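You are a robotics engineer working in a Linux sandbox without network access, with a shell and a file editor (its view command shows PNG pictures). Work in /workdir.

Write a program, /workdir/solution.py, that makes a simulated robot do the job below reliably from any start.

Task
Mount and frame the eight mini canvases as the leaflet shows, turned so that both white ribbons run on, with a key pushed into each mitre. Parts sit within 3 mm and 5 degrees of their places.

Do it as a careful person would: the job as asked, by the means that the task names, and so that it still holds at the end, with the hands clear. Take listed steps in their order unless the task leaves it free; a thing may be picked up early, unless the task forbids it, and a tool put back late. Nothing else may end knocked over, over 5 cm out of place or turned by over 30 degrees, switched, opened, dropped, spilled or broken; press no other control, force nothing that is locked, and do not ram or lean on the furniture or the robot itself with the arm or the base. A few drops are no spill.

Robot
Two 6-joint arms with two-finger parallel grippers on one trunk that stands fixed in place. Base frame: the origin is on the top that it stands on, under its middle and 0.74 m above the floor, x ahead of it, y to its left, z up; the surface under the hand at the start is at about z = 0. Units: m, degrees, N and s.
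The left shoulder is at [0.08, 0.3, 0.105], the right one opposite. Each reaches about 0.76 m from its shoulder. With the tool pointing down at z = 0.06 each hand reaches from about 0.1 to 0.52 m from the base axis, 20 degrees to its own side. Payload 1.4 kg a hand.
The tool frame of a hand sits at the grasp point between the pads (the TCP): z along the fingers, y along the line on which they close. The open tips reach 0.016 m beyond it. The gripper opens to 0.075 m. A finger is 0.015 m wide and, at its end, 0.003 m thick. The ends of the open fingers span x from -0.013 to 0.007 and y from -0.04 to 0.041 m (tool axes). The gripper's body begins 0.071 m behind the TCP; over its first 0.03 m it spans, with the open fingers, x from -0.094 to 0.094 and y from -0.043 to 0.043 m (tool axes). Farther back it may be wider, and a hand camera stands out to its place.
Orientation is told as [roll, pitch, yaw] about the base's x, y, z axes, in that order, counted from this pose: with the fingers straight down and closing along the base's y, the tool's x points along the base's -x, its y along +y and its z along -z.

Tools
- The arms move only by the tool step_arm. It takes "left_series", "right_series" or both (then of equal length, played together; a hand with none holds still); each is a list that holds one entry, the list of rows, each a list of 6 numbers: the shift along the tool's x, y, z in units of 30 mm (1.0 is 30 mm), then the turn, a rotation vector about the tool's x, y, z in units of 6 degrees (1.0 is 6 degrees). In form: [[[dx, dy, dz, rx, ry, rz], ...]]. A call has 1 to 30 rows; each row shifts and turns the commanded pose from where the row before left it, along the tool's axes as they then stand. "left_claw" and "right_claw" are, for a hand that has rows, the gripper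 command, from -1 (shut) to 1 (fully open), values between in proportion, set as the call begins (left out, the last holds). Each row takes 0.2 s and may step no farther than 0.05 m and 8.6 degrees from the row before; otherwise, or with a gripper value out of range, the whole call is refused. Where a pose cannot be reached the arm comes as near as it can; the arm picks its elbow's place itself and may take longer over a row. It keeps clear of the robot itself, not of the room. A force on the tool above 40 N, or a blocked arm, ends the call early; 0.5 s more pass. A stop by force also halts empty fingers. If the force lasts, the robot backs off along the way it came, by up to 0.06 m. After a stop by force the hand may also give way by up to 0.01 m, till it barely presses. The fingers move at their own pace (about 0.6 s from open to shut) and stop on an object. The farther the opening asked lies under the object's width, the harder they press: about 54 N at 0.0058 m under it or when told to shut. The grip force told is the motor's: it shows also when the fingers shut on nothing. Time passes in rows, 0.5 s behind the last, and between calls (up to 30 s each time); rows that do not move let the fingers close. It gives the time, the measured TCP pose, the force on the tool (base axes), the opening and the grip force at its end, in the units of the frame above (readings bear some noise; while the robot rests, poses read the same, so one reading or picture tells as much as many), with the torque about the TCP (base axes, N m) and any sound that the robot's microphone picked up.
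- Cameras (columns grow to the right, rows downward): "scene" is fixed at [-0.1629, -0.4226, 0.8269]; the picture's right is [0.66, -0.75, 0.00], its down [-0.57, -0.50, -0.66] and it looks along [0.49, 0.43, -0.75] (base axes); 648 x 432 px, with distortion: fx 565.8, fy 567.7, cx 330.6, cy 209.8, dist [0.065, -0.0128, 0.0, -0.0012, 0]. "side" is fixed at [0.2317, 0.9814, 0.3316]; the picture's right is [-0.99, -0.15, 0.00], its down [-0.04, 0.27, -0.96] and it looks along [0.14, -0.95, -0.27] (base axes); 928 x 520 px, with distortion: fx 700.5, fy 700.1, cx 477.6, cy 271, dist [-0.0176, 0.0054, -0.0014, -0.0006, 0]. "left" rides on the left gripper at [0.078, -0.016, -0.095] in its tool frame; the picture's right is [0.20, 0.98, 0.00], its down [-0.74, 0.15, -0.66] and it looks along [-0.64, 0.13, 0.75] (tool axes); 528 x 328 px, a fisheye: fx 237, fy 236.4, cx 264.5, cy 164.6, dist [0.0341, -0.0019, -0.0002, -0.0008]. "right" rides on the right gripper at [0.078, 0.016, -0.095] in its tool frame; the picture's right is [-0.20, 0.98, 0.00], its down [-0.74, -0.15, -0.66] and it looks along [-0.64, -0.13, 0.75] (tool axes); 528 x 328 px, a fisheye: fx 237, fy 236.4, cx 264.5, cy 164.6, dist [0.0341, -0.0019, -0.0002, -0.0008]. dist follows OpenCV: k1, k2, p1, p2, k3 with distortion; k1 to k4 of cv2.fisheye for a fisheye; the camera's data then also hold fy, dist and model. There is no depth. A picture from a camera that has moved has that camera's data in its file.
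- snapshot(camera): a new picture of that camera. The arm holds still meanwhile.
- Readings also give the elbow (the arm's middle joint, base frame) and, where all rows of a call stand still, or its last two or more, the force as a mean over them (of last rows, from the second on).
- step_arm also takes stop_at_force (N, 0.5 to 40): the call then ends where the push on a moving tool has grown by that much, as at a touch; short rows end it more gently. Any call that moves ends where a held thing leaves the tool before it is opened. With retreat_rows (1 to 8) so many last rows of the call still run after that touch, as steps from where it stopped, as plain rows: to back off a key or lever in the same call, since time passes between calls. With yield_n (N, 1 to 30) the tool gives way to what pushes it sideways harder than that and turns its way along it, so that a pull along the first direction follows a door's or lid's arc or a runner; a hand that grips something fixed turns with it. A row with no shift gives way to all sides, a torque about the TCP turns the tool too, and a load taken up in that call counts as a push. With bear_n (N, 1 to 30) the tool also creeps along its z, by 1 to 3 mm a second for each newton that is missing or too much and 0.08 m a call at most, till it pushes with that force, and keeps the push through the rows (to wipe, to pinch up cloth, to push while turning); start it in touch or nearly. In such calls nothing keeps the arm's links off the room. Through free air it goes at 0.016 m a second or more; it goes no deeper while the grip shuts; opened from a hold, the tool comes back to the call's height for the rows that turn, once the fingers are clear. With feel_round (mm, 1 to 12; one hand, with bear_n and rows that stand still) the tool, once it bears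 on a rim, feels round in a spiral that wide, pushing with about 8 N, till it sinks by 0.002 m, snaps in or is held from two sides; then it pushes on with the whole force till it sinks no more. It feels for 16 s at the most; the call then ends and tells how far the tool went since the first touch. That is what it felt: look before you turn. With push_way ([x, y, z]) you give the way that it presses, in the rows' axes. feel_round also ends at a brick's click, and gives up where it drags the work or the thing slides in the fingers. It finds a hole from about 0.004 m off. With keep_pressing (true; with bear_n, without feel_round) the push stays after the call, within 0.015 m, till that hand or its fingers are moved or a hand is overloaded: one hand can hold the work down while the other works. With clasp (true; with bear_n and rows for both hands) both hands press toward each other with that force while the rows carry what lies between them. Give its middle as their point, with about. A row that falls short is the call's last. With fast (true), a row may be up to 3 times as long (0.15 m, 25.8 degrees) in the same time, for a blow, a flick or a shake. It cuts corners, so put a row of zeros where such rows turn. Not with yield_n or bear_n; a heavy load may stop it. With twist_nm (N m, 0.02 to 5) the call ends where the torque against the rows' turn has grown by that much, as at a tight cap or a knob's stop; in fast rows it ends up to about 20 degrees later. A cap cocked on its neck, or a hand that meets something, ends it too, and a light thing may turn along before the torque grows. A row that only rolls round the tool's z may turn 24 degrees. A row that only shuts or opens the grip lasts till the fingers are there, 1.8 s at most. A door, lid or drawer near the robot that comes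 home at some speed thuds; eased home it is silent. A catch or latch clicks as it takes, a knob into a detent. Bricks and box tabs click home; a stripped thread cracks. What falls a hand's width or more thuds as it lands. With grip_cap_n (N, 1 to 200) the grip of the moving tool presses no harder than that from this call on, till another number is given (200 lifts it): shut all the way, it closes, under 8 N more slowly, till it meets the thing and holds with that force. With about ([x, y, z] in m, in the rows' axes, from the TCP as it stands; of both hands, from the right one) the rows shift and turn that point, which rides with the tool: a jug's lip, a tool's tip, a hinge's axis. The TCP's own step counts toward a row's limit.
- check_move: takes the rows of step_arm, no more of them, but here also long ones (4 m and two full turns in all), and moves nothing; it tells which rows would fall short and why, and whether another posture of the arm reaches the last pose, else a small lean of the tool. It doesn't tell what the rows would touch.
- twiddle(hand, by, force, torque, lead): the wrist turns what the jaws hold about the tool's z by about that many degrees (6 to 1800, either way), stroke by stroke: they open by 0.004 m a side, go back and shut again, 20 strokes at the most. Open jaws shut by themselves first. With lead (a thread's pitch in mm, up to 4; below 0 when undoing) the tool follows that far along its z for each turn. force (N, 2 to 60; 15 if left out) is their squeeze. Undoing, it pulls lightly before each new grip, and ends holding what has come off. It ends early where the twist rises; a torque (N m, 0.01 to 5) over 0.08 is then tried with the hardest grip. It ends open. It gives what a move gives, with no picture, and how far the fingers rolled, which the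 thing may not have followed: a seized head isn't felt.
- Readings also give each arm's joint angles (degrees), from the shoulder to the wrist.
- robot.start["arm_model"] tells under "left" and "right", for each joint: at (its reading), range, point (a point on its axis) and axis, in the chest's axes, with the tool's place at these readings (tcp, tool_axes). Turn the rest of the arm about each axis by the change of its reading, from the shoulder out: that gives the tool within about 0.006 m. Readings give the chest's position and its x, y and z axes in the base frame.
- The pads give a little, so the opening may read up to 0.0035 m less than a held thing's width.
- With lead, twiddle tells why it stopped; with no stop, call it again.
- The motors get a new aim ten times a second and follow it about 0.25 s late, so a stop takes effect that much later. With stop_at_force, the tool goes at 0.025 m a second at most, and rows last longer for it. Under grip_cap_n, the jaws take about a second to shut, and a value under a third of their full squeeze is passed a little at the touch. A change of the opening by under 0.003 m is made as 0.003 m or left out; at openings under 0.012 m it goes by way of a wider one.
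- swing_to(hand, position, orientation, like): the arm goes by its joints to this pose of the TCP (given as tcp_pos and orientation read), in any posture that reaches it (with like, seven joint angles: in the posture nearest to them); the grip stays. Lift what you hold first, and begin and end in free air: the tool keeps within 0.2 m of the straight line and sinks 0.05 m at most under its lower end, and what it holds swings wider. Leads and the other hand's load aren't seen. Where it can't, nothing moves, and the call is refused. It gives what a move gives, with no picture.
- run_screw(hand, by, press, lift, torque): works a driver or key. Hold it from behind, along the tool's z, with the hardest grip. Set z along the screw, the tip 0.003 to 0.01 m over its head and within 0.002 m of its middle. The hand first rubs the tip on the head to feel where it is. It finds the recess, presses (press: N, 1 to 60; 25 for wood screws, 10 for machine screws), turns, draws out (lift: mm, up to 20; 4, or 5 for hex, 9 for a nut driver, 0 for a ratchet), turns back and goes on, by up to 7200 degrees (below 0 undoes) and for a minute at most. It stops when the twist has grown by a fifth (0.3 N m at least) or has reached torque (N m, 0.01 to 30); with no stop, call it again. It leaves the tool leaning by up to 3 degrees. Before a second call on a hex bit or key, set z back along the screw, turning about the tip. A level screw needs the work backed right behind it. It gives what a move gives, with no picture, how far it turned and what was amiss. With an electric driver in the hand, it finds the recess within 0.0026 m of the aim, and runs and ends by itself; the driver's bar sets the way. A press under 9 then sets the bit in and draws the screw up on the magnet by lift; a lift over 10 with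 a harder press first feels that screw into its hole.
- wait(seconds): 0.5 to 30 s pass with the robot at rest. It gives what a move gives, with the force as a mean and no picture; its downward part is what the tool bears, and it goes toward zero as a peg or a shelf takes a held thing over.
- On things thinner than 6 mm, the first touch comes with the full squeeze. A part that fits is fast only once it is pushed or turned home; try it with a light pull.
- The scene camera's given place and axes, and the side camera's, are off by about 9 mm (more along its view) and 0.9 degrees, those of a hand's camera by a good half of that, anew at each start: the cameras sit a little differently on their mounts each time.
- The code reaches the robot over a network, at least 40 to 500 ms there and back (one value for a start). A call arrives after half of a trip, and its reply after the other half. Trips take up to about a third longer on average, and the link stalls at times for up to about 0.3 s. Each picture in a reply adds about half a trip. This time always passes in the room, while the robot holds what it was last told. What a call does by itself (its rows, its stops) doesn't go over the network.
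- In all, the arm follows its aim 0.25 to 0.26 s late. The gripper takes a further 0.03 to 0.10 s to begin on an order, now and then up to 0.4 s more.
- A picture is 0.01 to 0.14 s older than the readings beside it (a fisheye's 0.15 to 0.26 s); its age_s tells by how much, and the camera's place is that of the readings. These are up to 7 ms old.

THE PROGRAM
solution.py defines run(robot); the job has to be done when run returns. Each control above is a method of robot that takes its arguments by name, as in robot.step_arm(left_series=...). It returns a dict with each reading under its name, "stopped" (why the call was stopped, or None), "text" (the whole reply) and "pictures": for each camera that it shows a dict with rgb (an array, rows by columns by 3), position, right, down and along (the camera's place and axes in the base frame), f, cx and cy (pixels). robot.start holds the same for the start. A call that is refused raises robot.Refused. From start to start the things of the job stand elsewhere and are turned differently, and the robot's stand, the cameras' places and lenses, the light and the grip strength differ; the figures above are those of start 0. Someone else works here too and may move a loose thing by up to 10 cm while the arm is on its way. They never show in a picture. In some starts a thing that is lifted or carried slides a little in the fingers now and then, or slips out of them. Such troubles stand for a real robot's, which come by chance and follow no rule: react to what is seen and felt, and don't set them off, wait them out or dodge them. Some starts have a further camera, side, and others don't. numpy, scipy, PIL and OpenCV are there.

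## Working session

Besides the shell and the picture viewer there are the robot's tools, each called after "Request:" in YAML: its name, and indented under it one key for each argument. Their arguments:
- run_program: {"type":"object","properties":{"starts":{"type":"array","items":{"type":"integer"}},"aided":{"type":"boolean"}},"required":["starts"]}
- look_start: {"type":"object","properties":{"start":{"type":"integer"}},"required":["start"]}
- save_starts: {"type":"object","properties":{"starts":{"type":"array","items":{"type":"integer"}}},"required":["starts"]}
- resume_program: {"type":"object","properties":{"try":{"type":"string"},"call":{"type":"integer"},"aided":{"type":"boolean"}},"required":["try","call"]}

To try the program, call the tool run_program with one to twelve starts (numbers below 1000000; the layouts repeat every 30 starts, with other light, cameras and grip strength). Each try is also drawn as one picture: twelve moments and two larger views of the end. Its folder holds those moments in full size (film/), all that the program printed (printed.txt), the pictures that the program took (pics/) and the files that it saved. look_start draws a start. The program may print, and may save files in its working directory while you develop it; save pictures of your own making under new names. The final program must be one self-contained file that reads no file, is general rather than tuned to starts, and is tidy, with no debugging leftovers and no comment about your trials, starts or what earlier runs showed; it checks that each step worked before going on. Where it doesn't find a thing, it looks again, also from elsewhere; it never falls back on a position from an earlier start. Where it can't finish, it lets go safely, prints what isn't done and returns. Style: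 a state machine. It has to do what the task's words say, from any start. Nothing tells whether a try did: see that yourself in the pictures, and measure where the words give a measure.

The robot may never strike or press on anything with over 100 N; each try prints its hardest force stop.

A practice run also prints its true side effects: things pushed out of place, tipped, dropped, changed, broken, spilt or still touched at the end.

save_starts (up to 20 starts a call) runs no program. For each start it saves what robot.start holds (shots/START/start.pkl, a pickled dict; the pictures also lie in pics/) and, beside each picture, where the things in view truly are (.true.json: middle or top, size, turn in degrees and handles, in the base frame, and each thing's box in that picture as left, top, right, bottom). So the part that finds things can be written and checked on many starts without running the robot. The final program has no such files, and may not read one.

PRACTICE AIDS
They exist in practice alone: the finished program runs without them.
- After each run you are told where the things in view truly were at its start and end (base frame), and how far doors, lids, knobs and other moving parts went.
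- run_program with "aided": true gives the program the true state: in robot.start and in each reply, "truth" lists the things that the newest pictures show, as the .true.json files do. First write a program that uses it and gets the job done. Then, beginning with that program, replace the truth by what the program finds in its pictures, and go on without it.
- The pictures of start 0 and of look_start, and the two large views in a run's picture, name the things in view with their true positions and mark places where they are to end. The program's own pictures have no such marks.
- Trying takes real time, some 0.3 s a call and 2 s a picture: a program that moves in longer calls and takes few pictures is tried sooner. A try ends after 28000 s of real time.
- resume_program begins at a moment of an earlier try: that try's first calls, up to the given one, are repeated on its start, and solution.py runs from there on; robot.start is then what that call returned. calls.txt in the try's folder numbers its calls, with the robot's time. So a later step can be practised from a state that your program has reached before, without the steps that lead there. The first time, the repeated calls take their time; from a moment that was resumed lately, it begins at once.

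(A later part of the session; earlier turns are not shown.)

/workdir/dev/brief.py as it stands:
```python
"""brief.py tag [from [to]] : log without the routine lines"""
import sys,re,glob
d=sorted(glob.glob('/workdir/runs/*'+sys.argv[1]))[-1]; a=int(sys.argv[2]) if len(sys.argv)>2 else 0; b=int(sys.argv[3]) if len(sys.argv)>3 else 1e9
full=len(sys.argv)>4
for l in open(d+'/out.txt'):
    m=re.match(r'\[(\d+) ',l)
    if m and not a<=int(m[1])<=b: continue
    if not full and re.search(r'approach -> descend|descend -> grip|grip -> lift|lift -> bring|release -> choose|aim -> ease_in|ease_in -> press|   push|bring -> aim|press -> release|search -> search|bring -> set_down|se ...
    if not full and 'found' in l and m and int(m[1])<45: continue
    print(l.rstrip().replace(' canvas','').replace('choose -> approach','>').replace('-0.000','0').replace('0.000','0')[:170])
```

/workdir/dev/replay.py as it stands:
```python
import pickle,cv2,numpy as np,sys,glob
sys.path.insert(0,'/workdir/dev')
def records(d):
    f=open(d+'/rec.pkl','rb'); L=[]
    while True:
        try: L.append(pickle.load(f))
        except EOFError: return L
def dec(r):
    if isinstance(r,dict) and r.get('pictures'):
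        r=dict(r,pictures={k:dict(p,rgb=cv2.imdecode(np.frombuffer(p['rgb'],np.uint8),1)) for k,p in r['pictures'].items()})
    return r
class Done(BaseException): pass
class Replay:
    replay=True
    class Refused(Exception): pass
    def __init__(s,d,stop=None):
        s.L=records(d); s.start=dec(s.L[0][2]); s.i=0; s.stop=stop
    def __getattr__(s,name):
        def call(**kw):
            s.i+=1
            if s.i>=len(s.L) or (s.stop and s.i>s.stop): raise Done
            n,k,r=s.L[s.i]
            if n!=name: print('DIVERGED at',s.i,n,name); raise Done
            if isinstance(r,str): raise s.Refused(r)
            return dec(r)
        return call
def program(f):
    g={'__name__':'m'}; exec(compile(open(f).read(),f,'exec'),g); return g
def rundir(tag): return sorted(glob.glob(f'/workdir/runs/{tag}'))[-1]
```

Request:
run_program:
  starts: [114,103,95,108,66,71,77,79,80,82,86,88]

```text
start 114: the program ran to its end; ended at 1026 s after 563 calls; force stops 0; side effects: none; picture: runs/022_start114/film.png
truly, at the start (base frame, m): long frame bar middle [0.472, 0.193, 0.01], turned -89.0 degrees; long frame bar middle [0.517, 0.175, 0.01], turned 90.0 degrees; short frame bar middle [0.316, 0.384, 0.01], turned 4.0 degrees; short frame bar middle [0.325, -0.064, 0.01], turned 177.0 degrees; bow-tie key middle [0.484, 0.393, 0.009], turned -165.0 degrees; bow-tie key middle [0.047, 0.126, 0.009], turned 102.0 degrees; bow-tie key middle [0.518, 0.44, 0.009], turned -64.0 degrees; bow-tie key middle [0.478, -0.033, 0.009], turned -51.0 degrees; purple mini canvas middle [0.298, -0.149, 0.008], turned 101.0 degrees; blue mini canvas middle [0.457, 0.461, 0.008], turned 153.0 degrees; teal mini canvas middle [0.476, -0.189, 0.008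], turned 151.0 degrees; green mini canvas middle [0.144, 0.419, 0.008], turned -5.0 degrees; pink mini canvas middle [0.689, 0.476, 0.008], turned -151.0 degrees; red mini canvas middle [0.48, -0.095, 0.008], turned 157.0 degrees; orange mini canvas middle [0.367, 0.471, 0.008], turned -26.0 degrees; yellow mini canvas middle [0.171, -0.102, 0.008], turned -45.0 degrees
truly, at the end (base frame, m): long frame bar middle [0.237, 0.175, 0.024], turned 90.0 degrees; long frame bar middle [0.403, 0.175, 0.024], turned -90.0 degrees; short frame bar middle [0.32, 0.323, 0.024], turned 0.0 degrees; short frame bar middle [0.32, 0.028, 0.024], turned -180.0 degrees; bow-tie key middle [0.24, 0.32, 0.033], turned 45.0 degrees; bow-tie key middle [0.047, 0.128, 0.009], turned 102.0 degrees; bow-tie key middle [0.4, 0.031, 0.033], turned -135.0 degrees; bow-tie key middle [0.241, 0.031, 0.033], turned -45.0 degrees; purple mini canvas middle [0.352, 0.273, 0.03], turned -90.0 degrees; blue mini canvas middle [0.352, 0.208, 0.03], turned -90.0 degrees; teal mini canvas middle [0.352, 0.143, 0.03], turned -90.0 degrees; green mini canvas middle [0.352, 0.078, 0.03], turned -90.0 degrees; pink mini canvas middle [0.287, 0.272, 0.03], turned -90.0 degrees; red mini canvas middle [0.288, 0.207, 0.03], turned -90.0 degrees; orange mini canvas middle [0.288, 0.142, 0.03], turned -90.0 degrees; yellow mini canvas middle [0.287, 0.078, 0.03], turned -90.0 degrees
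Not done: key

start 103: the program ran to its end; ended at 1776 s after 1335 calls; force stops 0; side effects: none; picture: runs/022_start103/film.png
truly, at the start (base frame, m): long frame bar middle [0.46, -0.104, 0.01], turned -87.0 degrees; long frame bar middle [0.516, -0.137, 0.01], turned 89.0 degrees; short frame bar middle [0.31, 0.081, 0.01], turned 0.0 degrees; short frame bar middle [0.425, -0.352, 0.01], turned 177.0 degrees; bow-tie key middle [0.38, 0.181, 0.009], turned 136.0 degrees; bow-tie key middle [0.317, -0.505, 0.009], turned 27.0 degrees; bow-tie key middle [0.644, 0.139, 0.009], turned -34.0 degrees; bow-tie key middle [0.334, -0.458, 0.009], turned -105.0 degrees; purple mini canvas middle [0.185, -0.338, 0.008], turned -81.0 degrees; blue mini canvas middle [0.495, 0.296, 0.008], turned 37.0 degrees; teal mini canvas middle [0.475, -0.471, 0.008], turned -128.0 degrees; green mini canvas middle [0.126, -0.017, 0.008], turned -93.0 degrees; pink mini canvas middle [0.513, 0.197, 0.008], turned 137.0 degrees; red mini canvas middle [0.188, -0.475, 0.008], turned 95.0 degrees; orange mini canvas middle [0.134, 0.172, 0.008], turned -81.0 degrees; yellow mini canvas middle [0.266, -0.423, 0.008], turned 138.0 degrees
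truly, at the end (base frame, m): long frame bar middle [0.238, -0.125, 0.024], turned 90.0 degrees; long frame bar middle [0.403, -0.124, 0.024], turned 90.0 degrees; short frame bar middle [0.306, -0.593, 0.01], turned -57.0 degrees; short frame bar middle [0.112, -0.551, 0.01], turned -173.0 degrees; bow-tie key middle [0.38, 0.181, 0.009], turned 136.0 degrees; bow-tie key middle [0.317, -0.505, 0.009], turned 27.0 degrees; bow-tie key middle [0.644, 0.139, 0.009], turned -34.0 degrees; bow-tie key middle [0.334, -0.458, 0.009], turned -105.0 degrees; purple mini canvas middle [0.353, -0.028, 0.03], turned -90.0 degrees; blue mini canvas middle [0.353, -0.092, 0.03], turned -90.0 degrees; teal mini canvas middle [0.353, -0.157, 0.03], turned -90.0 degrees; green mini canvas middle [0.353, -0.223, 0.03], turned -90.0 degrees; pink mini canvas middle [0.288, -0.027, 0.03], turned -89.0 degrees; red mini canvas middle [0.288, -0.092, 0.03], turned -90.0 degrees; orange mini canvas middle [0.288, -0.157, 0.03], turned -90.0 degrees; yellow mini canvas middle [0.288, -0.222, 0.03], turned -90.0 degrees
Not done: short bar, short bar, key, key, key, key

start 95: the program ran to its end; ended at 743 s after 480 calls; force stops 0; side effects: none; picture: runs/022_start95/film.png
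truly, at the start (base frame, m): long frame bar middle [0.464, -0.331, 0.01], turned -91.0 degrees; long frame bar middle [0.51, -0.291, 0.01], turned 90.0 degrees; short frame bar middle [0.167, -0.054, 0.01], turned -11.0 degrees; short frame bar middle [0.322, -0.588, 0.01], turned 174.0 degrees; bow-tie key middle [0.125, -0.137, 0.009], turned -71.0 degrees; bow-tie key middle [0.078, -0.54, 0.009], turned -111.0 degrees; bow-tie key middle [0.294, -0.124, 0.009], turned 77.0 degrees; bow-tie key middle [0.125, -0.348, 0.009], turned 119.0 degrees; purple mini canvas middle [0.469, -0.603, 0.008], turned 64.0 degrees; blue mini canvas middle [0.423, -0.019, 0.008], turned -88.0 degrees; teal mini canvas middle [0.407, -0.705, 0.008], turned 176.0 degrees; green mini canvas middle [0.132, -0.203, 0.008], turned 51.0 degrees; pink mini canvas middle [0.395, -0.1, 0.008], turned -99.0 degrees; red mini canvas middle [0.245, -0.689, 0.008], turned -68.0 degrees; orange mini canvas middle [0.5, -0.064, 0.008], turned 48.0 degrees; yellow mini canvas middle [0.038, -0.46, 0.008], turned 145.0 degrees
truly, at the end (base frame, m): long frame bar middle [0.402, -0.325, 0.024], turned -90.0 degrees; long frame bar middle [0.237, -0.325, 0.024], turned 90.0 degrees; short frame bar middle [0.32, -0.177, 0.024], turned 0.0 degrees; short frame bar middle [0.32, -0.472, 0.024], turned -180.0 degrees; bow-tie key middle [0.399, -0.18, 0.033], turned -45.0 degrees; bow-tie key middle [0.24, -0.469, 0.033], turned -46.0 degrees; bow-tie key middle [0.24, -0.18, 0.033], turned 45.0 degrees; bow-tie key middle [0.399, -0.469, 0.033], turned 45.0 degrees; purple mini canvas middle [0.352, -0.227, 0.03], turned -90.0 degrees; blue mini canvas middle [0.352, -0.292, 0.03], turned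 -90.0 degrees; teal mini canvas middle [0.353, -0.357, 0.03], turned -90.0 degrees; green mini canvas middle [0.352, -0.422, 0.03], turned -90.0 degrees; pink mini canvas middle [0.288, -0.228, 0.03], turned -90.0 degrees; red mini canvas middle [0.287, -0.292, 0.03], turned -90.0 degrees; orange mini canvas middle [0.287, -0.358, 0.03], turned -90.0 degrees; yellow mini canvas middle [0.287, -0.422, 0.03], turned -90.0 degrees
All canvases, bars and keys are in place.

start 108: the program ran to its end; ended at 1140 s after 889 calls; force stops 0; side effects: none; picture: runs/022_start108/film.png
truly, at the start (base frame, m): long frame bar middle [0.47, -0.222, 0.01], turned -88.0 degrees; long frame bar middle [0.517, -0.225, 0.01], turned 90.0 degrees; short frame bar middle [0.333, -0.007, 0.01], turned -1.0 degrees; short frame bar middle [0.337, -0.434, 0.01], turned -180.0 degrees; bow-tie key middle [0.463, 0.083, 0.009], turned 31.0 degrees; bow-tie key middle [0.187, -0.289, 0.009], turned 158.0 degrees; bow-tie key middle [0.32, 0.044, 0.009], turned 142.0 degrees; bow-tie key middle [0.142, -0.31, 0.009], turned -57.0 degrees; purple mini canvas middle [0.377, -0.632, 0.008], turned -166.0 degrees; blue mini canvas middle [0.663, 0.109, 0.008], turned -139.0 degrees; teal mini canvas middle [0.506, -0.636, 0.008], turned -85.0 degrees; green mini canvas middle [0.129, -0.106, 0.008], turned -15.0 degrees; pink mini canvas middle [0.581, 0.056, 0.008], turned -107.0 degrees; red mini canvas middle [0.294, -0.61, 0.008], turned -140.0 degrees; orange mini canvas middle [0.135, -0.002, 0.008], turned -111.0 degrees; yellow mini canvas middle [0.198, -0.488, 0.008], turned 93.0 degrees
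truly, at the end (base frame, m): long frame bar middle [0.402, -0.225, 0.024], turned -90.0 degrees; long frame bar middle [0.237, -0.225, 0.024], turned 90.0 degrees; short frame bar middle [0.32, -0.078, 0.024], turned 0.0 degrees; short frame bar middle [0.319, -0.373, 0.024], turned -180.0 degrees; bow-tie key middle [0.241, -0.08, 0.033], turned 45.0 degrees; bow-tie key middle [0.239, -0.369, 0.033], turned 134.0 degrees; bow-tie key middle [0.399, -0.369, 0.033], turned 45.0 degrees; bow-tie key middle [0.399, -0.081, 0.033], turned 135.0 degrees; purple mini canvas middle [0.352, -0.127, 0.03], turned -90.0 degrees; blue mini canvas middle [0.352, -0.192, 0.03], turned -90.0 degrees; teal mini canvas middle [0.353, -0.257, 0.03], turned -90.0 degrees; green mini canvas middle [0.352, -0.322, 0.03], turned -90.0 degrees; pink mini canvas middle [0.288, -0.128, 0.03], turned -90.0 degrees; red mini canvas middle [0.287, -0.193, 0.03], turned -90.0 degrees; orange mini canvas middle [0.288, -0.258, 0.03], turned -90.0 degrees; yellow mini canvas middle [0.287, -0.323, 0.03], turned -90.0 degrees
All canvases, bars and keys are in place.

start 66: the program ran to its end; ended at 769 s after 509 calls; force stops 0; side effects: none; picture: runs/022_start66/film.png
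truly, at the start (base frame, m): long frame bar middle [0.465, -0.025, 0.01], turned -90.0 degrees; long frame bar middle [0.517, -0.031, 0.01], turned 88.0 degrees; short frame bar middle [0.322, 0.186, 0.01], turned 1.0 degrees; short frame bar middle [0.594, -0.381, 0.01], turned -23.0 degrees; bow-tie key middle [0.473, 0.26, 0.009], turned 122.0 degrees; bow-tie key middle [0.444, -0.274, 0.009], turned -2.0 degrees; bow-tie key middle [0.509, 0.307, 0.009], turned -79.0 degrees; bow-tie key middle [0.429, -0.355, 0.009], turned 61.0 degrees; purple mini canvas middle [0.099, 0.013, 0.008], turned -35.0 degrees; blue mini canvas middle [0.491, 0.19, 0.008], turned -31.0 degrees; teal mini canvas middle [0.357, -0.354, 0.008], turned 97.0 degrees; green mini canvas middle [0.285, 0.263, 0.008], turned -72.0 degrees; pink mini canvas middle [0.492, 0.385, 0.008], turned 101.0 degrees; red mini canvas middle [0.214, -0.408, 0.008], turned 161.0 degrees; orange mini canvas middle [0.146, 0.18, 0.008], turned 119.0 degrees; yellow mini canvas middle [0.158, -0.196, 0.008], turned 113.0 degrees
truly, at the end (base frame, m): long frame bar middle [0.402, -0.025, 0.024], turned -90.0 degrees; long frame bar middle [0.237, -0.025, 0.024], turned 90.0 degrees; short frame bar middle [0.32, 0.123, 0.024], turned 0.0 degrees; short frame bar middle [0.32, -0.173, 0.024], turned -180.0 degrees; bow-tie key middle [0.24, 0.119, 0.033], turned 45.0 degrees; bow-tie key middle [0.241, -0.17, 0.033], turned 135.0 degrees; bow-tie key middle [0.399, 0.12, 0.033], turned -45.0 degrees; bow-tie key middle [0.4, -0.169, 0.033], turned 45.0 degrees; purple mini canvas middle [0.352, 0.073, 0.03], turned -90.0 degrees; blue mini canvas middle [0.352, 0.008, 0.03], turned -90.0 degrees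; teal mini canvas middle [0.352, -0.058, 0.03], turned -90.0 degrees; green mini canvas middle [0.352, -0.123, 0.03], turned -90.0 degrees; pink mini canvas middle [0.287, 0.073, 0.03], turned -90.0 degrees; red mini canvas middle [0.287, 0.007, 0.03], turned -90.0 degrees; orange mini canvas middle [0.288, -0.058, 0.03], turned -90.0 degrees; yellow mini canvas middle [0.287, -0.123, 0.03], turned -90.0 degrees
All canvases, bars and keys are in place.

start 71: the program ran to its end; ended at 1048 s after 590 calls; force stops 0; side effects: none; picture: runs/022_start71/film.png
truly, at the start (base frame, m): long frame bar middle [0.476, -0.292, 0.01], turned -90.0 degrees; long frame bar middle [0.517, -0.325, 0.01], turned 90.0 degrees; short frame bar middle [0.316, -0.108, 0.01], turned -6.0 degrees; short frame bar middle [0.339, -0.614, 0.01], turned 0.0 degrees; bow-tie key middle [0.154, -0.306, 0.009], turned 33.0 degrees; bow-tie key middle [0.464, -0.601, 0.009], turned 176.0 degrees; bow-tie key middle [0.581, -0.058, 0.009], turned 157.0 degrees; bow-tie key middle [0.466, -0.503, 0.009], turned -169.0 degrees; purple mini canvas middle [0.164, -0.712, 0.008], turned -143.0 degrees; blue mini canvas middle [0.193, -0.022, 0.008], turned 13.0 degrees; teal mini canvas middle [0.537, -0.636, 0.008], turned -13.0 degrees; green mini canvas middle [0.133, -0.164, 0.008], turned -24.0 degrees; pink mini canvas middle [0.497, -0.021, 0.008], turned -64.0 degrees; red mini canvas middle [0.281, -0.686, 0.008], turned -166.0 degrees; orange mini canvas middle [0.277, -0.023, 0.008], turned -102.0 degrees; yellow mini canvas middle [0.066, -0.504, 0.008], turned -171.0 degrees
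truly, at the end (base frame, m): long frame bar middle [0.402, -0.325, 0.024], turned -90.0 degrees; long frame bar middle [0.237, -0.325, 0.024], turned 90.0 degrees; short frame bar middle [0.32, -0.177, 0.024], turned 0.0 degrees; short frame bar middle [0.32, -0.473, 0.024], turned -180.0 degrees; bow-tie key middle [0.24, -0.47, 0.033], turned 135.0 degrees; bow-tie key middle [0.24, -0.18, 0.033], turned 45.0 degrees; bow-tie key middle [0.366, 0.054, 0.01], turned 123.0 degrees; bow-tie key middle [0.399, -0.469, 0.033], turned -134.0 degrees; purple mini canvas middle [0.352, -0.228, 0.03], turned -90.0 degrees; blue mini canvas middle [0.352, -0.292, 0.03], turned -90.0 degrees; teal mini canvas middle [0.353, -0.357, 0.03], turned -90.0 degrees; green mini canvas middle [0.352, -0.422, 0.03], turned -90.0 degrees; pink mini canvas middle [0.287, -0.228, 0.03], turned -90.0 degrees; red mini canvas middle [0.287, -0.293, 0.03], turned -90.0 degrees; orange mini canvas middle [0.287, -0.357, 0.03], turned -90.0 degrees; yellow mini canvas middle [0.287, -0.422, 0.03], turned -90.0 degrees
Not done: key

start 77: the program ran to its end; ended at 844 s after 512 calls; force stops 0; side effects: none; picture: runs/022_start77/film.png
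truly, at the start (base frame, m): long frame bar middle [0.471, -0.253, 0.01], turned -90.0 degrees; long frame bar middle [0.517, -0.27, 0.01], turned 89.0 degrees; short frame bar middle [0.303, -0.016, 0.01], turned 1.0 degrees; short frame bar middle [0.215, -0.432, 0.01], turned 169.0 degrees; bow-tie key middle [0.428, 0.002, 0.009], turned -85.0 degrees; bow-tie key middle [0.456, -0.475, 0.009], turned -119.0 degrees; bow-tie key middle [0.139, -0.009, 0.009], turned 34.0 degrees; bow-tie key middle [0.573, -0.537, 0.009], turned -23.0 degrees; purple mini canvas middle [0.143, -0.221, 0.008], turned -111.0 degrees; blue mini canvas middle [0.36, 0.062, 0.008], turned -74.0 degrees; teal mini canvas middle [0.371, -0.619, 0.008], turned 168.0 degrees; green mini canvas middle [0.487, 0.152, 0.008], turned -28.0 degrees; pink mini canvas middle [0.511, 0.063, 0.008], turned 146.0 degrees; red mini canvas middle [0.22, -0.623, 0.008], turned -42.0 degrees; orange mini canvas middle [0.137, -0.087, 0.008], turned 78.0 degrees; yellow mini canvas middle [0.188, -0.523, 0.008], turned -75.0 degrees
truly, at the end (base frame, m): long frame bar middle [0.237, -0.225, 0.024], turned 90.0 degrees; long frame bar middle [0.403, -0.225, 0.024], turned -90.0 degrees; short frame bar middle [0.32, -0.077, 0.024], turned 0.0 degrees; short frame bar middle [0.32, -0.372, 0.024], turned -180.0 degrees; bow-tie key middle [0.4, -0.08, 0.033], turned -45.0 degrees; bow-tie key middle [0.24, -0.369, 0.033], turned -45.0 degrees; bow-tie key middle [0.24, -0.08, 0.033], turned -136.0 degrees; bow-tie key middle [0.399, -0.369, 0.033], turned -135.0 degrees; purple mini canvas middle [0.352, -0.128, 0.03], turned -90.0 degrees; blue mini canvas middle [0.352, -0.193, 0.03],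 turned -90.0 degrees; teal mini canvas middle [0.352, -0.257, 0.03], turned -90.0 degrees; green mini canvas middle [0.352, -0.322, 0.03], turned -90.0 degrees; pink mini canvas middle [0.287, -0.128, 0.03], turned -90.0 degrees; red mini canvas middle [0.287, -0.192, 0.03], turned -90.0 degrees; orange mini canvas middle [0.287, -0.257, 0.03], turned -90.0 degrees; yellow mini canvas middle [0.287, -0.322, 0.03], turned -90.0 degrees
All canvases, bars and keys are in place.

start 79: the program ran to its end; ended at 1239 s after 661 calls; force stops 0; side effects: none; picture: runs/022_start79/film.png
truly, at the start (base frame, m): long frame bar middle [0.468, -0.004, 0.01], turned -89.0 degrees; long frame bar middle [0.515, 0.026, 0.01], turned 90.0 degrees; short frame bar middle [0.203, 0.217, 0.01], turned -180.0 degrees; short frame bar middle [0.334, -0.196, 0.01], turned 179.0 degrees; bow-tie key middle [0.325, 0.232, 0.009], turned 106.0 degrees; bow-tie key middle [0.358, -0.249, 0.009], turned 132.0 degrees; bow-tie key middle [0.517, 0.259, 0.009], turned -107.0 degrees; bow-tie key middle [0.465, -0.328, 0.009], turned -25.0 degrees; purple mini canvas middle [0.385, -0.371, 0.008], turned -61.0 degrees; blue mini canvas middle [0.418, 0.288, 0.008], turned 139.0 degrees; teal mini canvas middle [0.596, -0.276, 0.008], turned -71.0 degrees; green mini canvas middle [0.253, 0.31, 0.008], turned 105.0 degrees; pink mini canvas middle [0.513, 0.342, 0.008], turned -82.0 degrees; red mini canvas middle [0.216, -0.269, 0.008], turned 49.0 degrees; orange mini canvas middle [0.61, 0.301, 0.008], turned -74.0 degrees; yellow mini canvas middle [0.151, -0.029, 0.008], turned 36.0 degrees
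truly, at the end (base frame, m): long frame bar middle [0.402, 0.025, 0.024], turned -90.0 degrees; long frame bar middle [0.237, 0.025, 0.024], turned 90.0 degrees; short frame bar middle [0.32, 0.173, 0.024], turned 0.0 degrees; short frame bar middle [0.32, -0.123, 0.024], turned 180.0 degrees; bow-tie key middle [0.24, 0.169, 0.033], turned 44.0 degrees; bow-tie key middle [0.24, -0.12, 0.033], turned 135.0 degrees; bow-tie key middle [0.399, 0.171, 0.033], turned -46.0 degrees; bow-tie key middle [0.399, -0.119, 0.033], turned -135.0 degrees; purple mini canvas middle [0.352, 0.123, 0.03], turned -90.0 degrees; blue mini canvas middle [0.352, 0.058, 0.03], turned -90.0 degrees; teal mini canvas middle [0.353, -0.008, 0.03], turned -90.0 degrees; green mini canvas middle [0.352, -0.072, 0.03], turned -90.0 degrees; pink mini canvas middle [0.287, 0.123, 0.03], turned -90.0 degrees; red mini canvas middle [0.288, 0.058, 0.03], turned -90.0 degrees; orange mini canvas middle [0.287, -0.008, 0.03], turned -90.0 degrees; yellow mini canvas middle [0.287, -0.073, 0.03], turned -90.0 degrees
Not done: key

start 80: the program ran to its end; ended at 1091 s after 537 calls; force stops 0; side effects: none; picture: runs/022_start80/film.png
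truly, at the start (base frame, m): long frame bar middle [0.46, 0.164, 0.01], turned -90.0 degrees; long frame bar middle [0.517, 0.175, 0.01], turned 90.0 degrees; short frame bar middle [0.303, 0.38, 0.01], turned 2.0 degrees; short frame bar middle [0.331, -0.083, 0.01], turned 171.0 degrees; bow-tie key middle [0.472, -0.055, 0.009], turned -108.0 degrees; bow-tie key middle [0.501, 0.428, 0.009], turned 59.0 degrees; bow-tie key middle [0.558, -0.11, 0.009], turned -128.0 degrees; purple mini canvas middle [0.128, -0.006, 0.008], turned 35.0 degrees; blue mini canvas middle [0.431, 0.448, 0.008], turned 171.0 degrees; teal mini canvas middle [0.36, -0.168, 0.008], turned 23.0 degrees; green mini canvas middle [0.163, 0.46, 0.008], turned 84.0 degrees; pink mini canvas middle [0.651, 0.44, 0.008], turned 0.0 degrees; red mini canvas middle [0.29, -0.262, 0.008], turned 11.0 degrees; orange mini canvas middle [0.239, 0.441, 0.008], turned -1.0 degrees; yellow mini canvas middle [0.211, -0.185, 0.008], turned 58.0 degrees; frame backboard middle [0.32, 0.175, 0.019], turned -90.0 degrees
truly, at the end (base frame, m): long frame bar middle [0.402, 0.175, 0.024], turned -90.0 degrees; long frame bar middle [0.237, 0.175, 0.024], turned 90.0 degrees; short frame bar middle [0.32, 0.322, 0.024], turned 0.0 degrees; short frame bar middle [0.32, 0.028, 0.024], turned -180.0 degrees; bow-tie key middle [0.24, 0.32, 0.033], turned 45.0 degrees; bow-tie key middle [0.399, 0.03, 0.033], turned -135.0 degrees; bow-tie key middle [0.399, 0.319, 0.033], turned 135.0 degrees; bow-tie key middle [0.24, 0.031, 0.033], turned -45.0 degrees; purple mini canvas middle [0.353, 0.273, 0.03], turned -90.0 degrees; blue mini canvas middle [0.352, 0.207, 0.03], turned -90.0 degrees; teal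 mini canvas middle [0.353, 0.143, 0.03], turned -90.0 degrees; green mini canvas middle [0.352, 0.078, 0.03], turned -90.0 degrees; pink mini canvas middle [0.287, 0.272, 0.03], turned -90.0 degrees; red mini canvas middle [0.287, 0.208, 0.03], turned -90.0 degrees; orange mini canvas middle [0.287, 0.143, 0.03], turned -90.0 degrees; yellow mini canvas middle [0.288, 0.078, 0.03], turned -90.0 degrees
All canvases, bars and keys are in place.

start 82: the program ran to its end; ended at 1057 s after 557 calls; force stops 0; side effects: none; picture: runs/022_start82/film.png
truly, at the start (base frame, m): long frame bar middle [0.463, -0.119, 0.01], turned -91.0 degrees; long frame bar middle [0.514, -0.101, 0.01], turned 90.0 degrees; short frame bar middle [0.204, 0.083, 0.01], turned 176.0 degrees; short frame bar middle [0.27, -0.427, 0.01], turned -64.0 degrees; bow-tie key middle [0.57, 0.144, 0.009], turned -71.0 degrees; bow-tie key middle [0.351, -0.327, 0.009], turned 9.0 degrees; bow-tie key middle [0.498, 0.11, 0.009], turned 92.0 degrees; bow-tie key middle [0.435, -0.364, 0.009], turned 70.0 degrees; purple mini canvas middle [0.144, -0.368, 0.008], turned 4.0 degrees; blue mini canvas middle [0.384, 0.119, 0.008], turned -110.0 degrees; teal mini canvas middle [0.585, -0.453, 0.008], turned -141.0 degrees; green mini canvas middle [0.152, 0.166, 0.008], turned 26.0 degrees; pink mini canvas middle [0.524, 0.214, 0.008], turned 15.0 degrees; red mini canvas middle [0.493, -0.36, 0.008], turned -9.0 degrees; orange mini canvas middle [0.245, 0.166, 0.008], turned -134.0 degrees; yellow mini canvas middle [0.415, -0.463, 0.008], turned 128.0 degrees
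truly, at the end (base frame, m): long frame bar middle [0.403, -0.125, 0.024], turned -90.0 degrees; long frame bar middle [0.238, -0.125, 0.024], turned 90.0 degrees; short frame bar middle [0.32, -0.272, 0.024], turned 180.0 degrees; short frame bar middle [0.32, 0.023, 0.024], turned 0.0 degrees; bow-tie key middle [0.399, -0.269, 0.033], turned -135.0 degrees; bow-tie key middle [0.24, -0.269, 0.033], turned -45.0 degrees; bow-tie key middle [0.4, 0.02, 0.033], turned 135.0 degrees; bow-tie key middle [0.241, 0.02, 0.033], turned 46.0 degrees; purple mini canvas middle [0.353, -0.028, 0.03], turned -90.0 degrees; blue mini canvas middle [0.353, -0.092, 0.03], turned -90.0 degrees; teal mini canvas middle [0.353, -0.157, 0.03], turned -90.0 degrees; green mini canvas middle [0.353, -0.222, 0.03], turned -90.0 degrees; pink mini canvas middle [0.288, -0.027, 0.03], turned -90.0 degrees; red mini canvas middle [0.288, -0.093, 0.03], turned -90.0 degrees; orange mini canvas middle [0.289, -0.157, 0.03], turned -90.0 degrees; yellow mini canvas middle [0.288, -0.223, 0.03], turned -90.0 degrees
All canvases, bars and keys are in place.

start 86: the program ran to its end; ended at 816 s after 513 calls; force stops 0; side effects: none; picture: runs/022_start86/film.png
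truly, at the start (base frame, m): long frame bar middle [0.472, -0.123, 0.01], turned -91.0 degrees; long frame bar middle [0.517, -0.125, 0.01], turned 90.0 degrees; short frame bar middle [0.146, 0.12, 0.01], turned 16.0 degrees; short frame bar middle [0.306, -0.347, 0.01], turned 167.0 degrees; bow-tie key middle [0.467, 0.212, 0.009], turned -37.0 degrees; bow-tie key middle [0.162, -0.227, 0.009], turned -42.0 degrees; bow-tie key middle [0.506, 0.118, 0.009], turned -99.0 degrees; bow-tie key middle [0.386, -0.427, 0.009], turned -11.0 degrees; purple mini canvas middle [0.147, -0.481, 0.008], turned 7.0 degrees; blue mini canvas middle [0.423, 0.146, 0.008], turned 107.0 degrees; teal mini canvas middle [0.435, -0.553, 0.008], turned 150.0 degrees; green mini canvas middle [0.534, 0.227, 0.008], turned 8.0 degrees; pink mini canvas middle [0.341, 0.109, 0.008], turned 84.0 degrees; red mini canvas middle [0.45, -0.38, 0.008], turned 171.0 degrees; orange mini canvas middle [0.09, -0.051, 0.008], turned -22.0 degrees; yellow mini canvas middle [0.127, -0.167, 0.008], turned 18.0 degrees
truly, at the end (base frame, m): long frame bar middle [0.402, -0.125, 0.024], turned -90.0 degrees; long frame bar middle [0.237, -0.125, 0.024], turned 90.0 degrees; short frame bar middle [0.32, 0.023, 0.024], turned 0.0 degrees; short frame bar middle [0.32, -0.273, 0.024], turned -180.0 degrees; bow-tie key middle [0.24, 0.02, 0.033], turned -135.0 degrees; bow-tie key middle [0.399, -0.27, 0.033], turned 44.0 degrees; bow-tie key middle [0.399, 0.021, 0.033], turned -45.0 degrees; bow-tie key middle [0.24, -0.269, 0.033], turned -45.0 degrees; purple mini canvas middle [0.352, -0.028, 0.03], turned -90.0 degrees; blue mini canvas middle [0.352, -0.093, 0.03], turned -90.0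 degrees; teal mini canvas middle [0.352, -0.157, 0.03], turned -90.0 degrees; green mini canvas middle [0.352, -0.223, 0.03], turned -90.0 degrees; pink mini canvas middle [0.287, -0.027, 0.03], turned -90.0 degrees; red mini canvas middle [0.287, -0.092, 0.03], turned -90.0 degrees; orange mini canvas middle [0.288, -0.157, 0.03], turned -90.0 degrees; yellow mini canvas middle [0.288, -0.222, 0.03], turned -90.0 degrees
All canvases, bars and keys are in place.

start 88: the program ran to its end; ended at 1009 s after 533 calls; force stops 0; side effects: none; picture: runs/022_start88/film.png
truly, at the start (base frame, m): long frame bar middle [0.461, -0.035, 0.01], turned -92.0 degrees; long frame bar middle [0.52, 0.013, 0.01], turned 90.0 degrees; short frame bar middle [0.31, 0.193, 0.01], turned 1.0 degrees; short frame bar middle [0.314, -0.242, 0.01], turned -177.0 degrees; bow-tie key middle [0.083, 0.026, 0.009], turned -132.0 degrees; bow-tie key middle [0.586, -0.316, 0.009], turned -23.0 degrees; bow-tie key middle [0.546, 0.331, 0.009], turned -125.0 degrees; bow-tie key middle [0.506, -0.365, 0.009], turned 4.0 degrees; purple mini canvas middle [0.208, -0.389, 0.008], turned -81.0 degrees; blue mini canvas middle [0.436, 0.279, 0.008], turned -175.0 degrees; teal mini canvas middle [0.269, -0.315, 0.008], turned 170.0 degrees; green mini canvas middle [0.157, 0.221, 0.008], turned 39.0 degrees; pink mini canvas middle [0.624, 0.313, 0.008], turned -170.0 degrees; red mini canvas middle [0.467, -0.261, 0.008], turned -85.0 degrees; orange mini canvas middle [0.236, 0.268, 0.008], turned 83.0 degrees; yellow mini canvas middle [0.421, -0.415, 0.008], turned -36.0 degrees
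truly, at the end (base frame, m): long frame bar middle [0.403, -0.025, 0.024], turned -90.0 degrees; long frame bar middle [0.237, -0.025, 0.024], turned 90.0 degrees; short frame bar middle [0.32, 0.123, 0.024], turned 0.0 degrees; short frame bar middle [0.32, -0.173, 0.024], turned 180.0 degrees; bow-tie key middle [0.399, 0.12, 0.033], turned 135.0 degrees; bow-tie key middle [0.4, -0.17, 0.033], turned -135.0 degrees; bow-tie key middle [0.24, 0.12, 0.033], turned -135.0 degrees; bow-tie key middle [0.24, -0.169, 0.033], turned -46.0 degrees; purple mini canvas middle [0.353, 0.073, 0.03], turned -90.0 degrees; blue mini canvas middle [0.352, 0.007, 0.03], turned -90.0 degrees; teal mini canvas middle [0.352, -0.058, 0.03], turned -90.0 degrees; green mini canvas middle [0.352, -0.123, 0.03], turned -90.0 degrees; pink mini canvas middle [0.288, 0.072, 0.03], turned -90.0 degrees; red mini canvas middle [0.288, 0.007, 0.03], turned -90.0 degrees; orange mini canvas middle [0.287, -0.057, 0.03], turned -90.0 degrees; yellow mini canvas middle [0.287, -0.122, 0.03], turned -90.0 degrees
All canvases, bars and keys are in place.
```

```bash
cd /workdir/dev && python brief.py 022_start103 230 520 | cut -c1-160 | head -70
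```

```text
[243 418s] > purple (0.115 -0.543 0 y33 t0) right cost 0.05 pitch 0 seat (0.352 -0.027 0.022 y-90 t0) sb0
[254 444s]    MOVED purple held [ -0.84   0.21  26.87 179.94   0.36   1.37]
[254 444s] bring -> bring purple (0.351 -0.026 0.057 y-91 t1) right cost 0.05 pitch 0 seat (0.352 -0.027 0.022 y-90 t0) sb0
[266 457s] choose -> inspect
[268 463s] inspect -> choose pu0.5/0.2 bl0.5/0.6 te0.5/0.2 gr0.6/0.3 pi0.3/0.8 re0.5/0.4 or0.6/0.3 ye0.5/0.3
[268 463s] > long bar (0.459 -0.104 0 y-88 t0) right cost 0.12 pitch 0 seat (0.401 -0.125 0.014 y-90 t0) sb0
[271 469s]    LOST long bar False
[271 469s] approach -> search
[273 474s]    found long bar (0.469 -0.156 0 y-87 t0)
[273 474s] > long bar (0.515 -0.137 0 y88 t0) right cost 0.54 pitch 10 seat (0.236 -0.124 0.014 y90 t0) sb0
[292 500s] !! aim Interrupted stopped in row 5 (right hand): the held thing left the tool; the commanded pose is now the measured one
[294 502s]    LOST long bar True
[295 504s] recover -> search
[297 507s]    slot long bar roll 0 0.0+1.0
[297 507s]    found long bar (0.236 -0.124 0.013 y90 t0) fallen roll 0
[297 507s] choose -> examine
[299 512s]    slot long bar roll 0 1.0+1.0
[299 512s]    slot long bar roll 0 0.0+1.0
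[299 512s] examine -> choose
[299 512s] > long bar (0.236 -0.124 0.014 y90 t1) right cost 0.87 pitch 0 seat (0.236 -0.124 0.014 y90 t0) sb1
[302 516s]    LOST long bar False
[302 516s] approach -> search
[304 520s]    found long bar (0.229 -0.119 0.023 y-90 t4) fallen roll 0
[304 520s] choose -> examine
[306 525s] examine -> choose
[306 525s] choose -> examine
[308 529s] examine -> choose
[308 529s] choose -> examine
[310 533s] examine -> choose
[310 533s] choose -> examine
[312 538s]    slot long bar roll 0 2.0+1.0
[312 538s] examine -> choose
[312 538s] > long bar (0.229 -0.119 0.023 y-90 t4) right cost 0.09 pitch 0 seat (0.401 -0.125 0.014 y-90 t0) sb2
[316 547s]    MOVED long bar (0.235 -0.124 0.017 y-90 t3)
[316 547s] approach -> choose [ -2.13   6.42 -56.59  -0.49  -1.21   0.07]
[316 547s] > long bar (0.235 -0.124 0.016 y-90 t4) right cost 0.83 pitch 0 seat (0.401 -0.125 0.014 y-90 t0) sb3
[344 578s] > long bar (0.469 -0.156 0 y-87 t0) right cost 0.18 pitch 0 seat (0.236 -0.124 0.014 y90 t0) sb1
[364 610s] choose -> inspect
[366 614s] inspect -> choose pu0.6/0.2 bl0.5/0.2 te0.5/0.3 gr0.5/0.2 pi0.3/0.6 re0.6/0.3 or0.7/0.2 ye0.7/0.2 lo0.5/0.1 lo0.9/0.6
[366 614s] > short bar (0.422 -0.352 0 y177 t0) right cost 0.02 pitch 0 seat (0.317 -0.272 0.014 y180 t0) sb0
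[369 622s]    slot long bar roll 0 0.0+1.0
[389 644s] ease_in -> withdraw [ 0.04  1.40 17.69  0.71  2.13 -0.28] m0 n0 [-1.7  0.   6.2]
[390 646s] withdraw -> aim
[403 658s] ease_in -> withdraw [-1.35  0.87 18.02  0.36  2.02 -0.36] m1 n0 [ 0.  -0.5  7.2]
[404 660s] withdraw -> aim
[415 672s] ease_in -> withdraw [-0.31  1.69 18.80  0.90  1.08  0.03] m2 n0 [0.1 0.4 8.9]
[417 676s] withdraw -> bring
[428 686s] ease_in -> withdraw [-0.66  0.23 19.33  0.20  0.72 -0.61] m3 n0 [ 1.4 -0.8  9.4]
[429 688s] withdraw -> aim
[440 698s] ease_in -> withdraw [ 0.08  1.19 18.17  0.63  1.54 -0.14] m4 n0 [-0.5 -0.7  6.4]
[441 700s] withdraw -> aim
[452 711s] ease_in -> withdraw [-0.73  0.41 16.73  0.30  2.59 -0.48] m5 n0 [1.2 0.2 7.3]
[454 715s] withdraw -> bring
[460 726s] > short bar (0.310 0.081 0 y-0 t0) left cost 0.04 pitch 0 seat (0.320 0.023 0.014 y-0 t0) sb0
[484 755s] ease_in -> withdraw [ 3.26 -2.01 18.73 -0.57 -1.54  0.16] m0 n0 [ 3.8 -2.6  7.8]
[485 757s] withdraw -> aim
[496 768s] ease_in -> withdraw [ 0.11  1.04 17.71  0.46 -2.57  0.33] m1 n0 [ 0.6 -1.   6.1]
[497 769s] withdraw -> aim
[508 780s] ease_in -> withdraw [ 2.08 -0.21 18.72 -0.04 -1.66  0.35] m2 n0 [ 1.   0.2 10. ]
[510 783s] withdraw -> bring
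```

```bash
cd /workdir/dev && export OMP_NUM_THREADS=1 OPENBLAS_NUM_THREADS=1 && (python snap.py 022_start114 022_start79 022_start108 > /tmp/s1.txt 2>&1 &) ; (python snap.py 022_start71 022_start103 > /tmp/s2.txt 2>&1 &); for s in 114 71 79; do echo == $s; python brief.py 022_start$s 400 | cut -c1-150 | tail -32; done
```

```text
== 114
[410 788s] recover -> bring
[410 788s] !! bring NoWay
[412 791s] recover -> bring
[412 791s] !! bring NoWay
[414 794s] recover -> bring
[414 794s] !! bring NoWay
[416 797s] recover -> bring
[416 797s] !! bring NoWay
[418 800s] recover -> bring
[418 800s] !! bring NoWay
[420 803s] recover -> bring
[420 803s] !! bring NoWay
[422 806s] recover -> bring
[422 806s] !! bring NoWay
[424 808s] recover -> bring
[424 808s] !! bring NoWay
[426 811s] recover -> bring
[426 811s] !! bring NoWay
[428 814s] recover -> bring
[428 814s] !! bring NoWay
[430 817s] recover -> bring
[430 817s] !! bring NoWay
[434 824s]    LOST key True
[435 826s] recover -> search
[437 831s]    found key (0.049 0.123 0 y-77 t0) fallen roll 0
[437 831s] > key (0.479 -0.041 0 y-52 t0) right cost 0.48 pitch 20 seat (0.243 0.024 0.028 y-45 t0) sb0
[468 875s] ease_in -> withdraw [ 0.40  0.53 10.94  0.09  0.86  0.16] m0 n0 [1.4 2.  5.1]
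[469 877s] withdraw -> aim
[483 895s] > key (0.523 0.431 0 y-64 t0) left cost 0.52 pitch 20 seat (0.401 0.023 0.028 y-135 t0) sb0
[516 945s] > key (0.489 0.384 0 y-165 t0) left cost 0.88 pitch 10 STAGE (0.254 0.404 0.003 y-163 t0) sb0
[530 971s] > key (0.253 0.404 0 y-164 t0) left cost 0.00 pitch 0 seat (0.244 0.313 0.028 y45 t0) sb0
[562 1021s] choose -> None
== 71
[407 686s] choose -> inspect
[409 690s]    slot short bar roll 0 0.0+2.0
[409 690s] inspect -> choose pu0.6/0.3 bl0.7/0.2 te0.7/0.2 gr0.7/0.1 pi0.3/0.2 re0.5/0.3 or0.5/0.2 ye0.5/0.3 lo0.0/0.3 lo0.5/0.4 sh0.7/0.4 sh0.2/0.1
[409 690s] > key (0.466 -0.502 0 y-169 t0) right cost 0.22 pitch 10 seat (0.400 -0.469 0.028 y-135 t0) sb0
[412 695s]    slot long bar roll 0 1.0+1.0
[414 697s]    slot long bar roll 0 2.0+1.0
[437 721s] > key (0.154 -0.305 0 y-146 t0) right cost 0.78 pitch 20 seat (0.241 -0.469 0.028 y-45 t0) sb0
[440 725s]    slot short bar roll 0 2.0+1.0
[461 751s] > key (0.465 -0.601 0 y-4 t0) right cost 0.85 pitch 20 seat (0.241 -0.180 0.028 y-135 t0) sb0
[485 783s] > key (0.581 -0.058 0 y-23 t0) right cost 1.62 pitch 36 STAGE (0.304 -0.074 0.003 y33 t0) sb0
[495 798s] grip -> choose 0.0297
[495 798s] > key (0.581 -0.057 0 y-23 t0) right cost 1.73 pitch 36 STAGE (0.304 -0.074 0.003 y33 t0) sb1
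[505 810s] grip -> choose 0.0301
[505 810s] > key (0.581 -0.056 0 y-26 t0) right cost 1.95 pitch 36 STAGE (0.147 -0.594 0.003 y-89 t0) sb2
[513 824s] !! lift Interrupted the arm fell short or lost its load
[515 826s]    LOST key True
[515 826s] recover -> search
[534 881s] choose -> search
[547 921s]    found key (0.387 0.118 0.034 y33 t48) fallen roll 1
[547 921s]    LOST key False
[547 921s] choose -> search
[570 999s]    found key (0.364 0.053 0.008 y-58 t20) fallen roll 1
[570 999s] > key (0.364 0.053 0.008 y-58 t20) left cost 10.27 pitch 20 STAGE (0.267 -0.032 0.011 y-140 t64) sb9 roll1
[573 1013s] approach -> choose [  4.25  -0.32 -49.05  -2.91  -3.14   0.28]
[573 1013s] > key (0.365 0.052 0.008 y-57 t22) left cost 10.11 pitch 20 STAGE (0.233 -0.055 0.011 y89 t64) sb10 roll1
[581 1029s] descend -> search [-13.51 -14.16 -40.85  -0.40   0.04   0.43]
[581 1029s] > key (0.366 0.052 0.006 y-57 t20) left cost 10.71 pitch 30 STAGE (0.241 -0.020 0.011 y133 t64) sb11 roll1
[589 1044s] descend -> search [-23.02  -8.69 -41.46   0.04   0.18  -0.20]
[589 1044s] choose -> None
== 79
[405 704s] > short bar (0.095 0.538 0 y-18 t0) left cost 0.01 pitch 0 seat (0.324 0.172 0.014 y0 t0) sb0
[431 741s] choose -> inspect
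[433 744s] inspect -> choose pu0.6/0.3 bl0.5/0.4 te0.7/0.2 gr0.3/0.2 pi0.8/0.4 re0.6/0.2 or0.6/0.2 ye0.5/0.2 lo0.5/0.5 lo0.4/0.2 sh0.2/0.2 sh0.6/0.3
[433 744s] > key (0.328 0.232 0 y107 t0) left cost 0.00 pitch 0 seat (0.244 0.169 0.028 y45 t0) sb0
[457 775s] > key (0.362 -0.250 0 y132 t0) right cost 0.01 pitch 0 seat (0.245 -0.120 0.028 y135 t0) sb0
[484 809s] > key (0.469 -0.327 0 y-25 t0) right cost 0.03 pitch 0 seat (0.404 -0.120 0.028 y-135 t0) sb0
[516 855s] > key (0.520 0.259 0 y-107 t0) left cost 0.54 pitch 20 seat (0.403 0.169 0.028 y-45 t0) sb0
[548 899s] choose -> inspect
[550 902s]    MOVED long bar (0.407 0.024 0.019 y-90 t1)
[552 906s] inspect -> choose pu0.4/0.3 bl0.3/0.4 te0.7/0.2 gr0.3/0.3 pi0.6/0.4 re0.5/0.2 or0.5/0.2 ye0.5/0.2 lo0.4/0.2 lo0.7/0.4 sh0.8/1.1 sh0.4/0.4 k
[552 906s] > key (0.404 -0.119 0.028 y-135 t2) right cost 0.48 pitch 0 seat (0.404 -0.119 0.028 y45 t0) sb2
[556 915s]    LOST key False
[556 915s] approach -> search
[573 954s] choose -> search
[603 1054s] choose -> search
[607 1063s]    found key (0.417 -0.118 0.034 y-136 t28) fallen roll 0
[607 1063s] > key (0.417 -0.118 0.034 y-136 t28) right cost 2.06 pitch 26 seat (0.403 -0.119 0.028 y-135 t0) sb9
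[610 1076s]    LOST key False
[610 1076s] approach -> search
[632 1141s] choose -> search
[660 1234s] choose -> None
```

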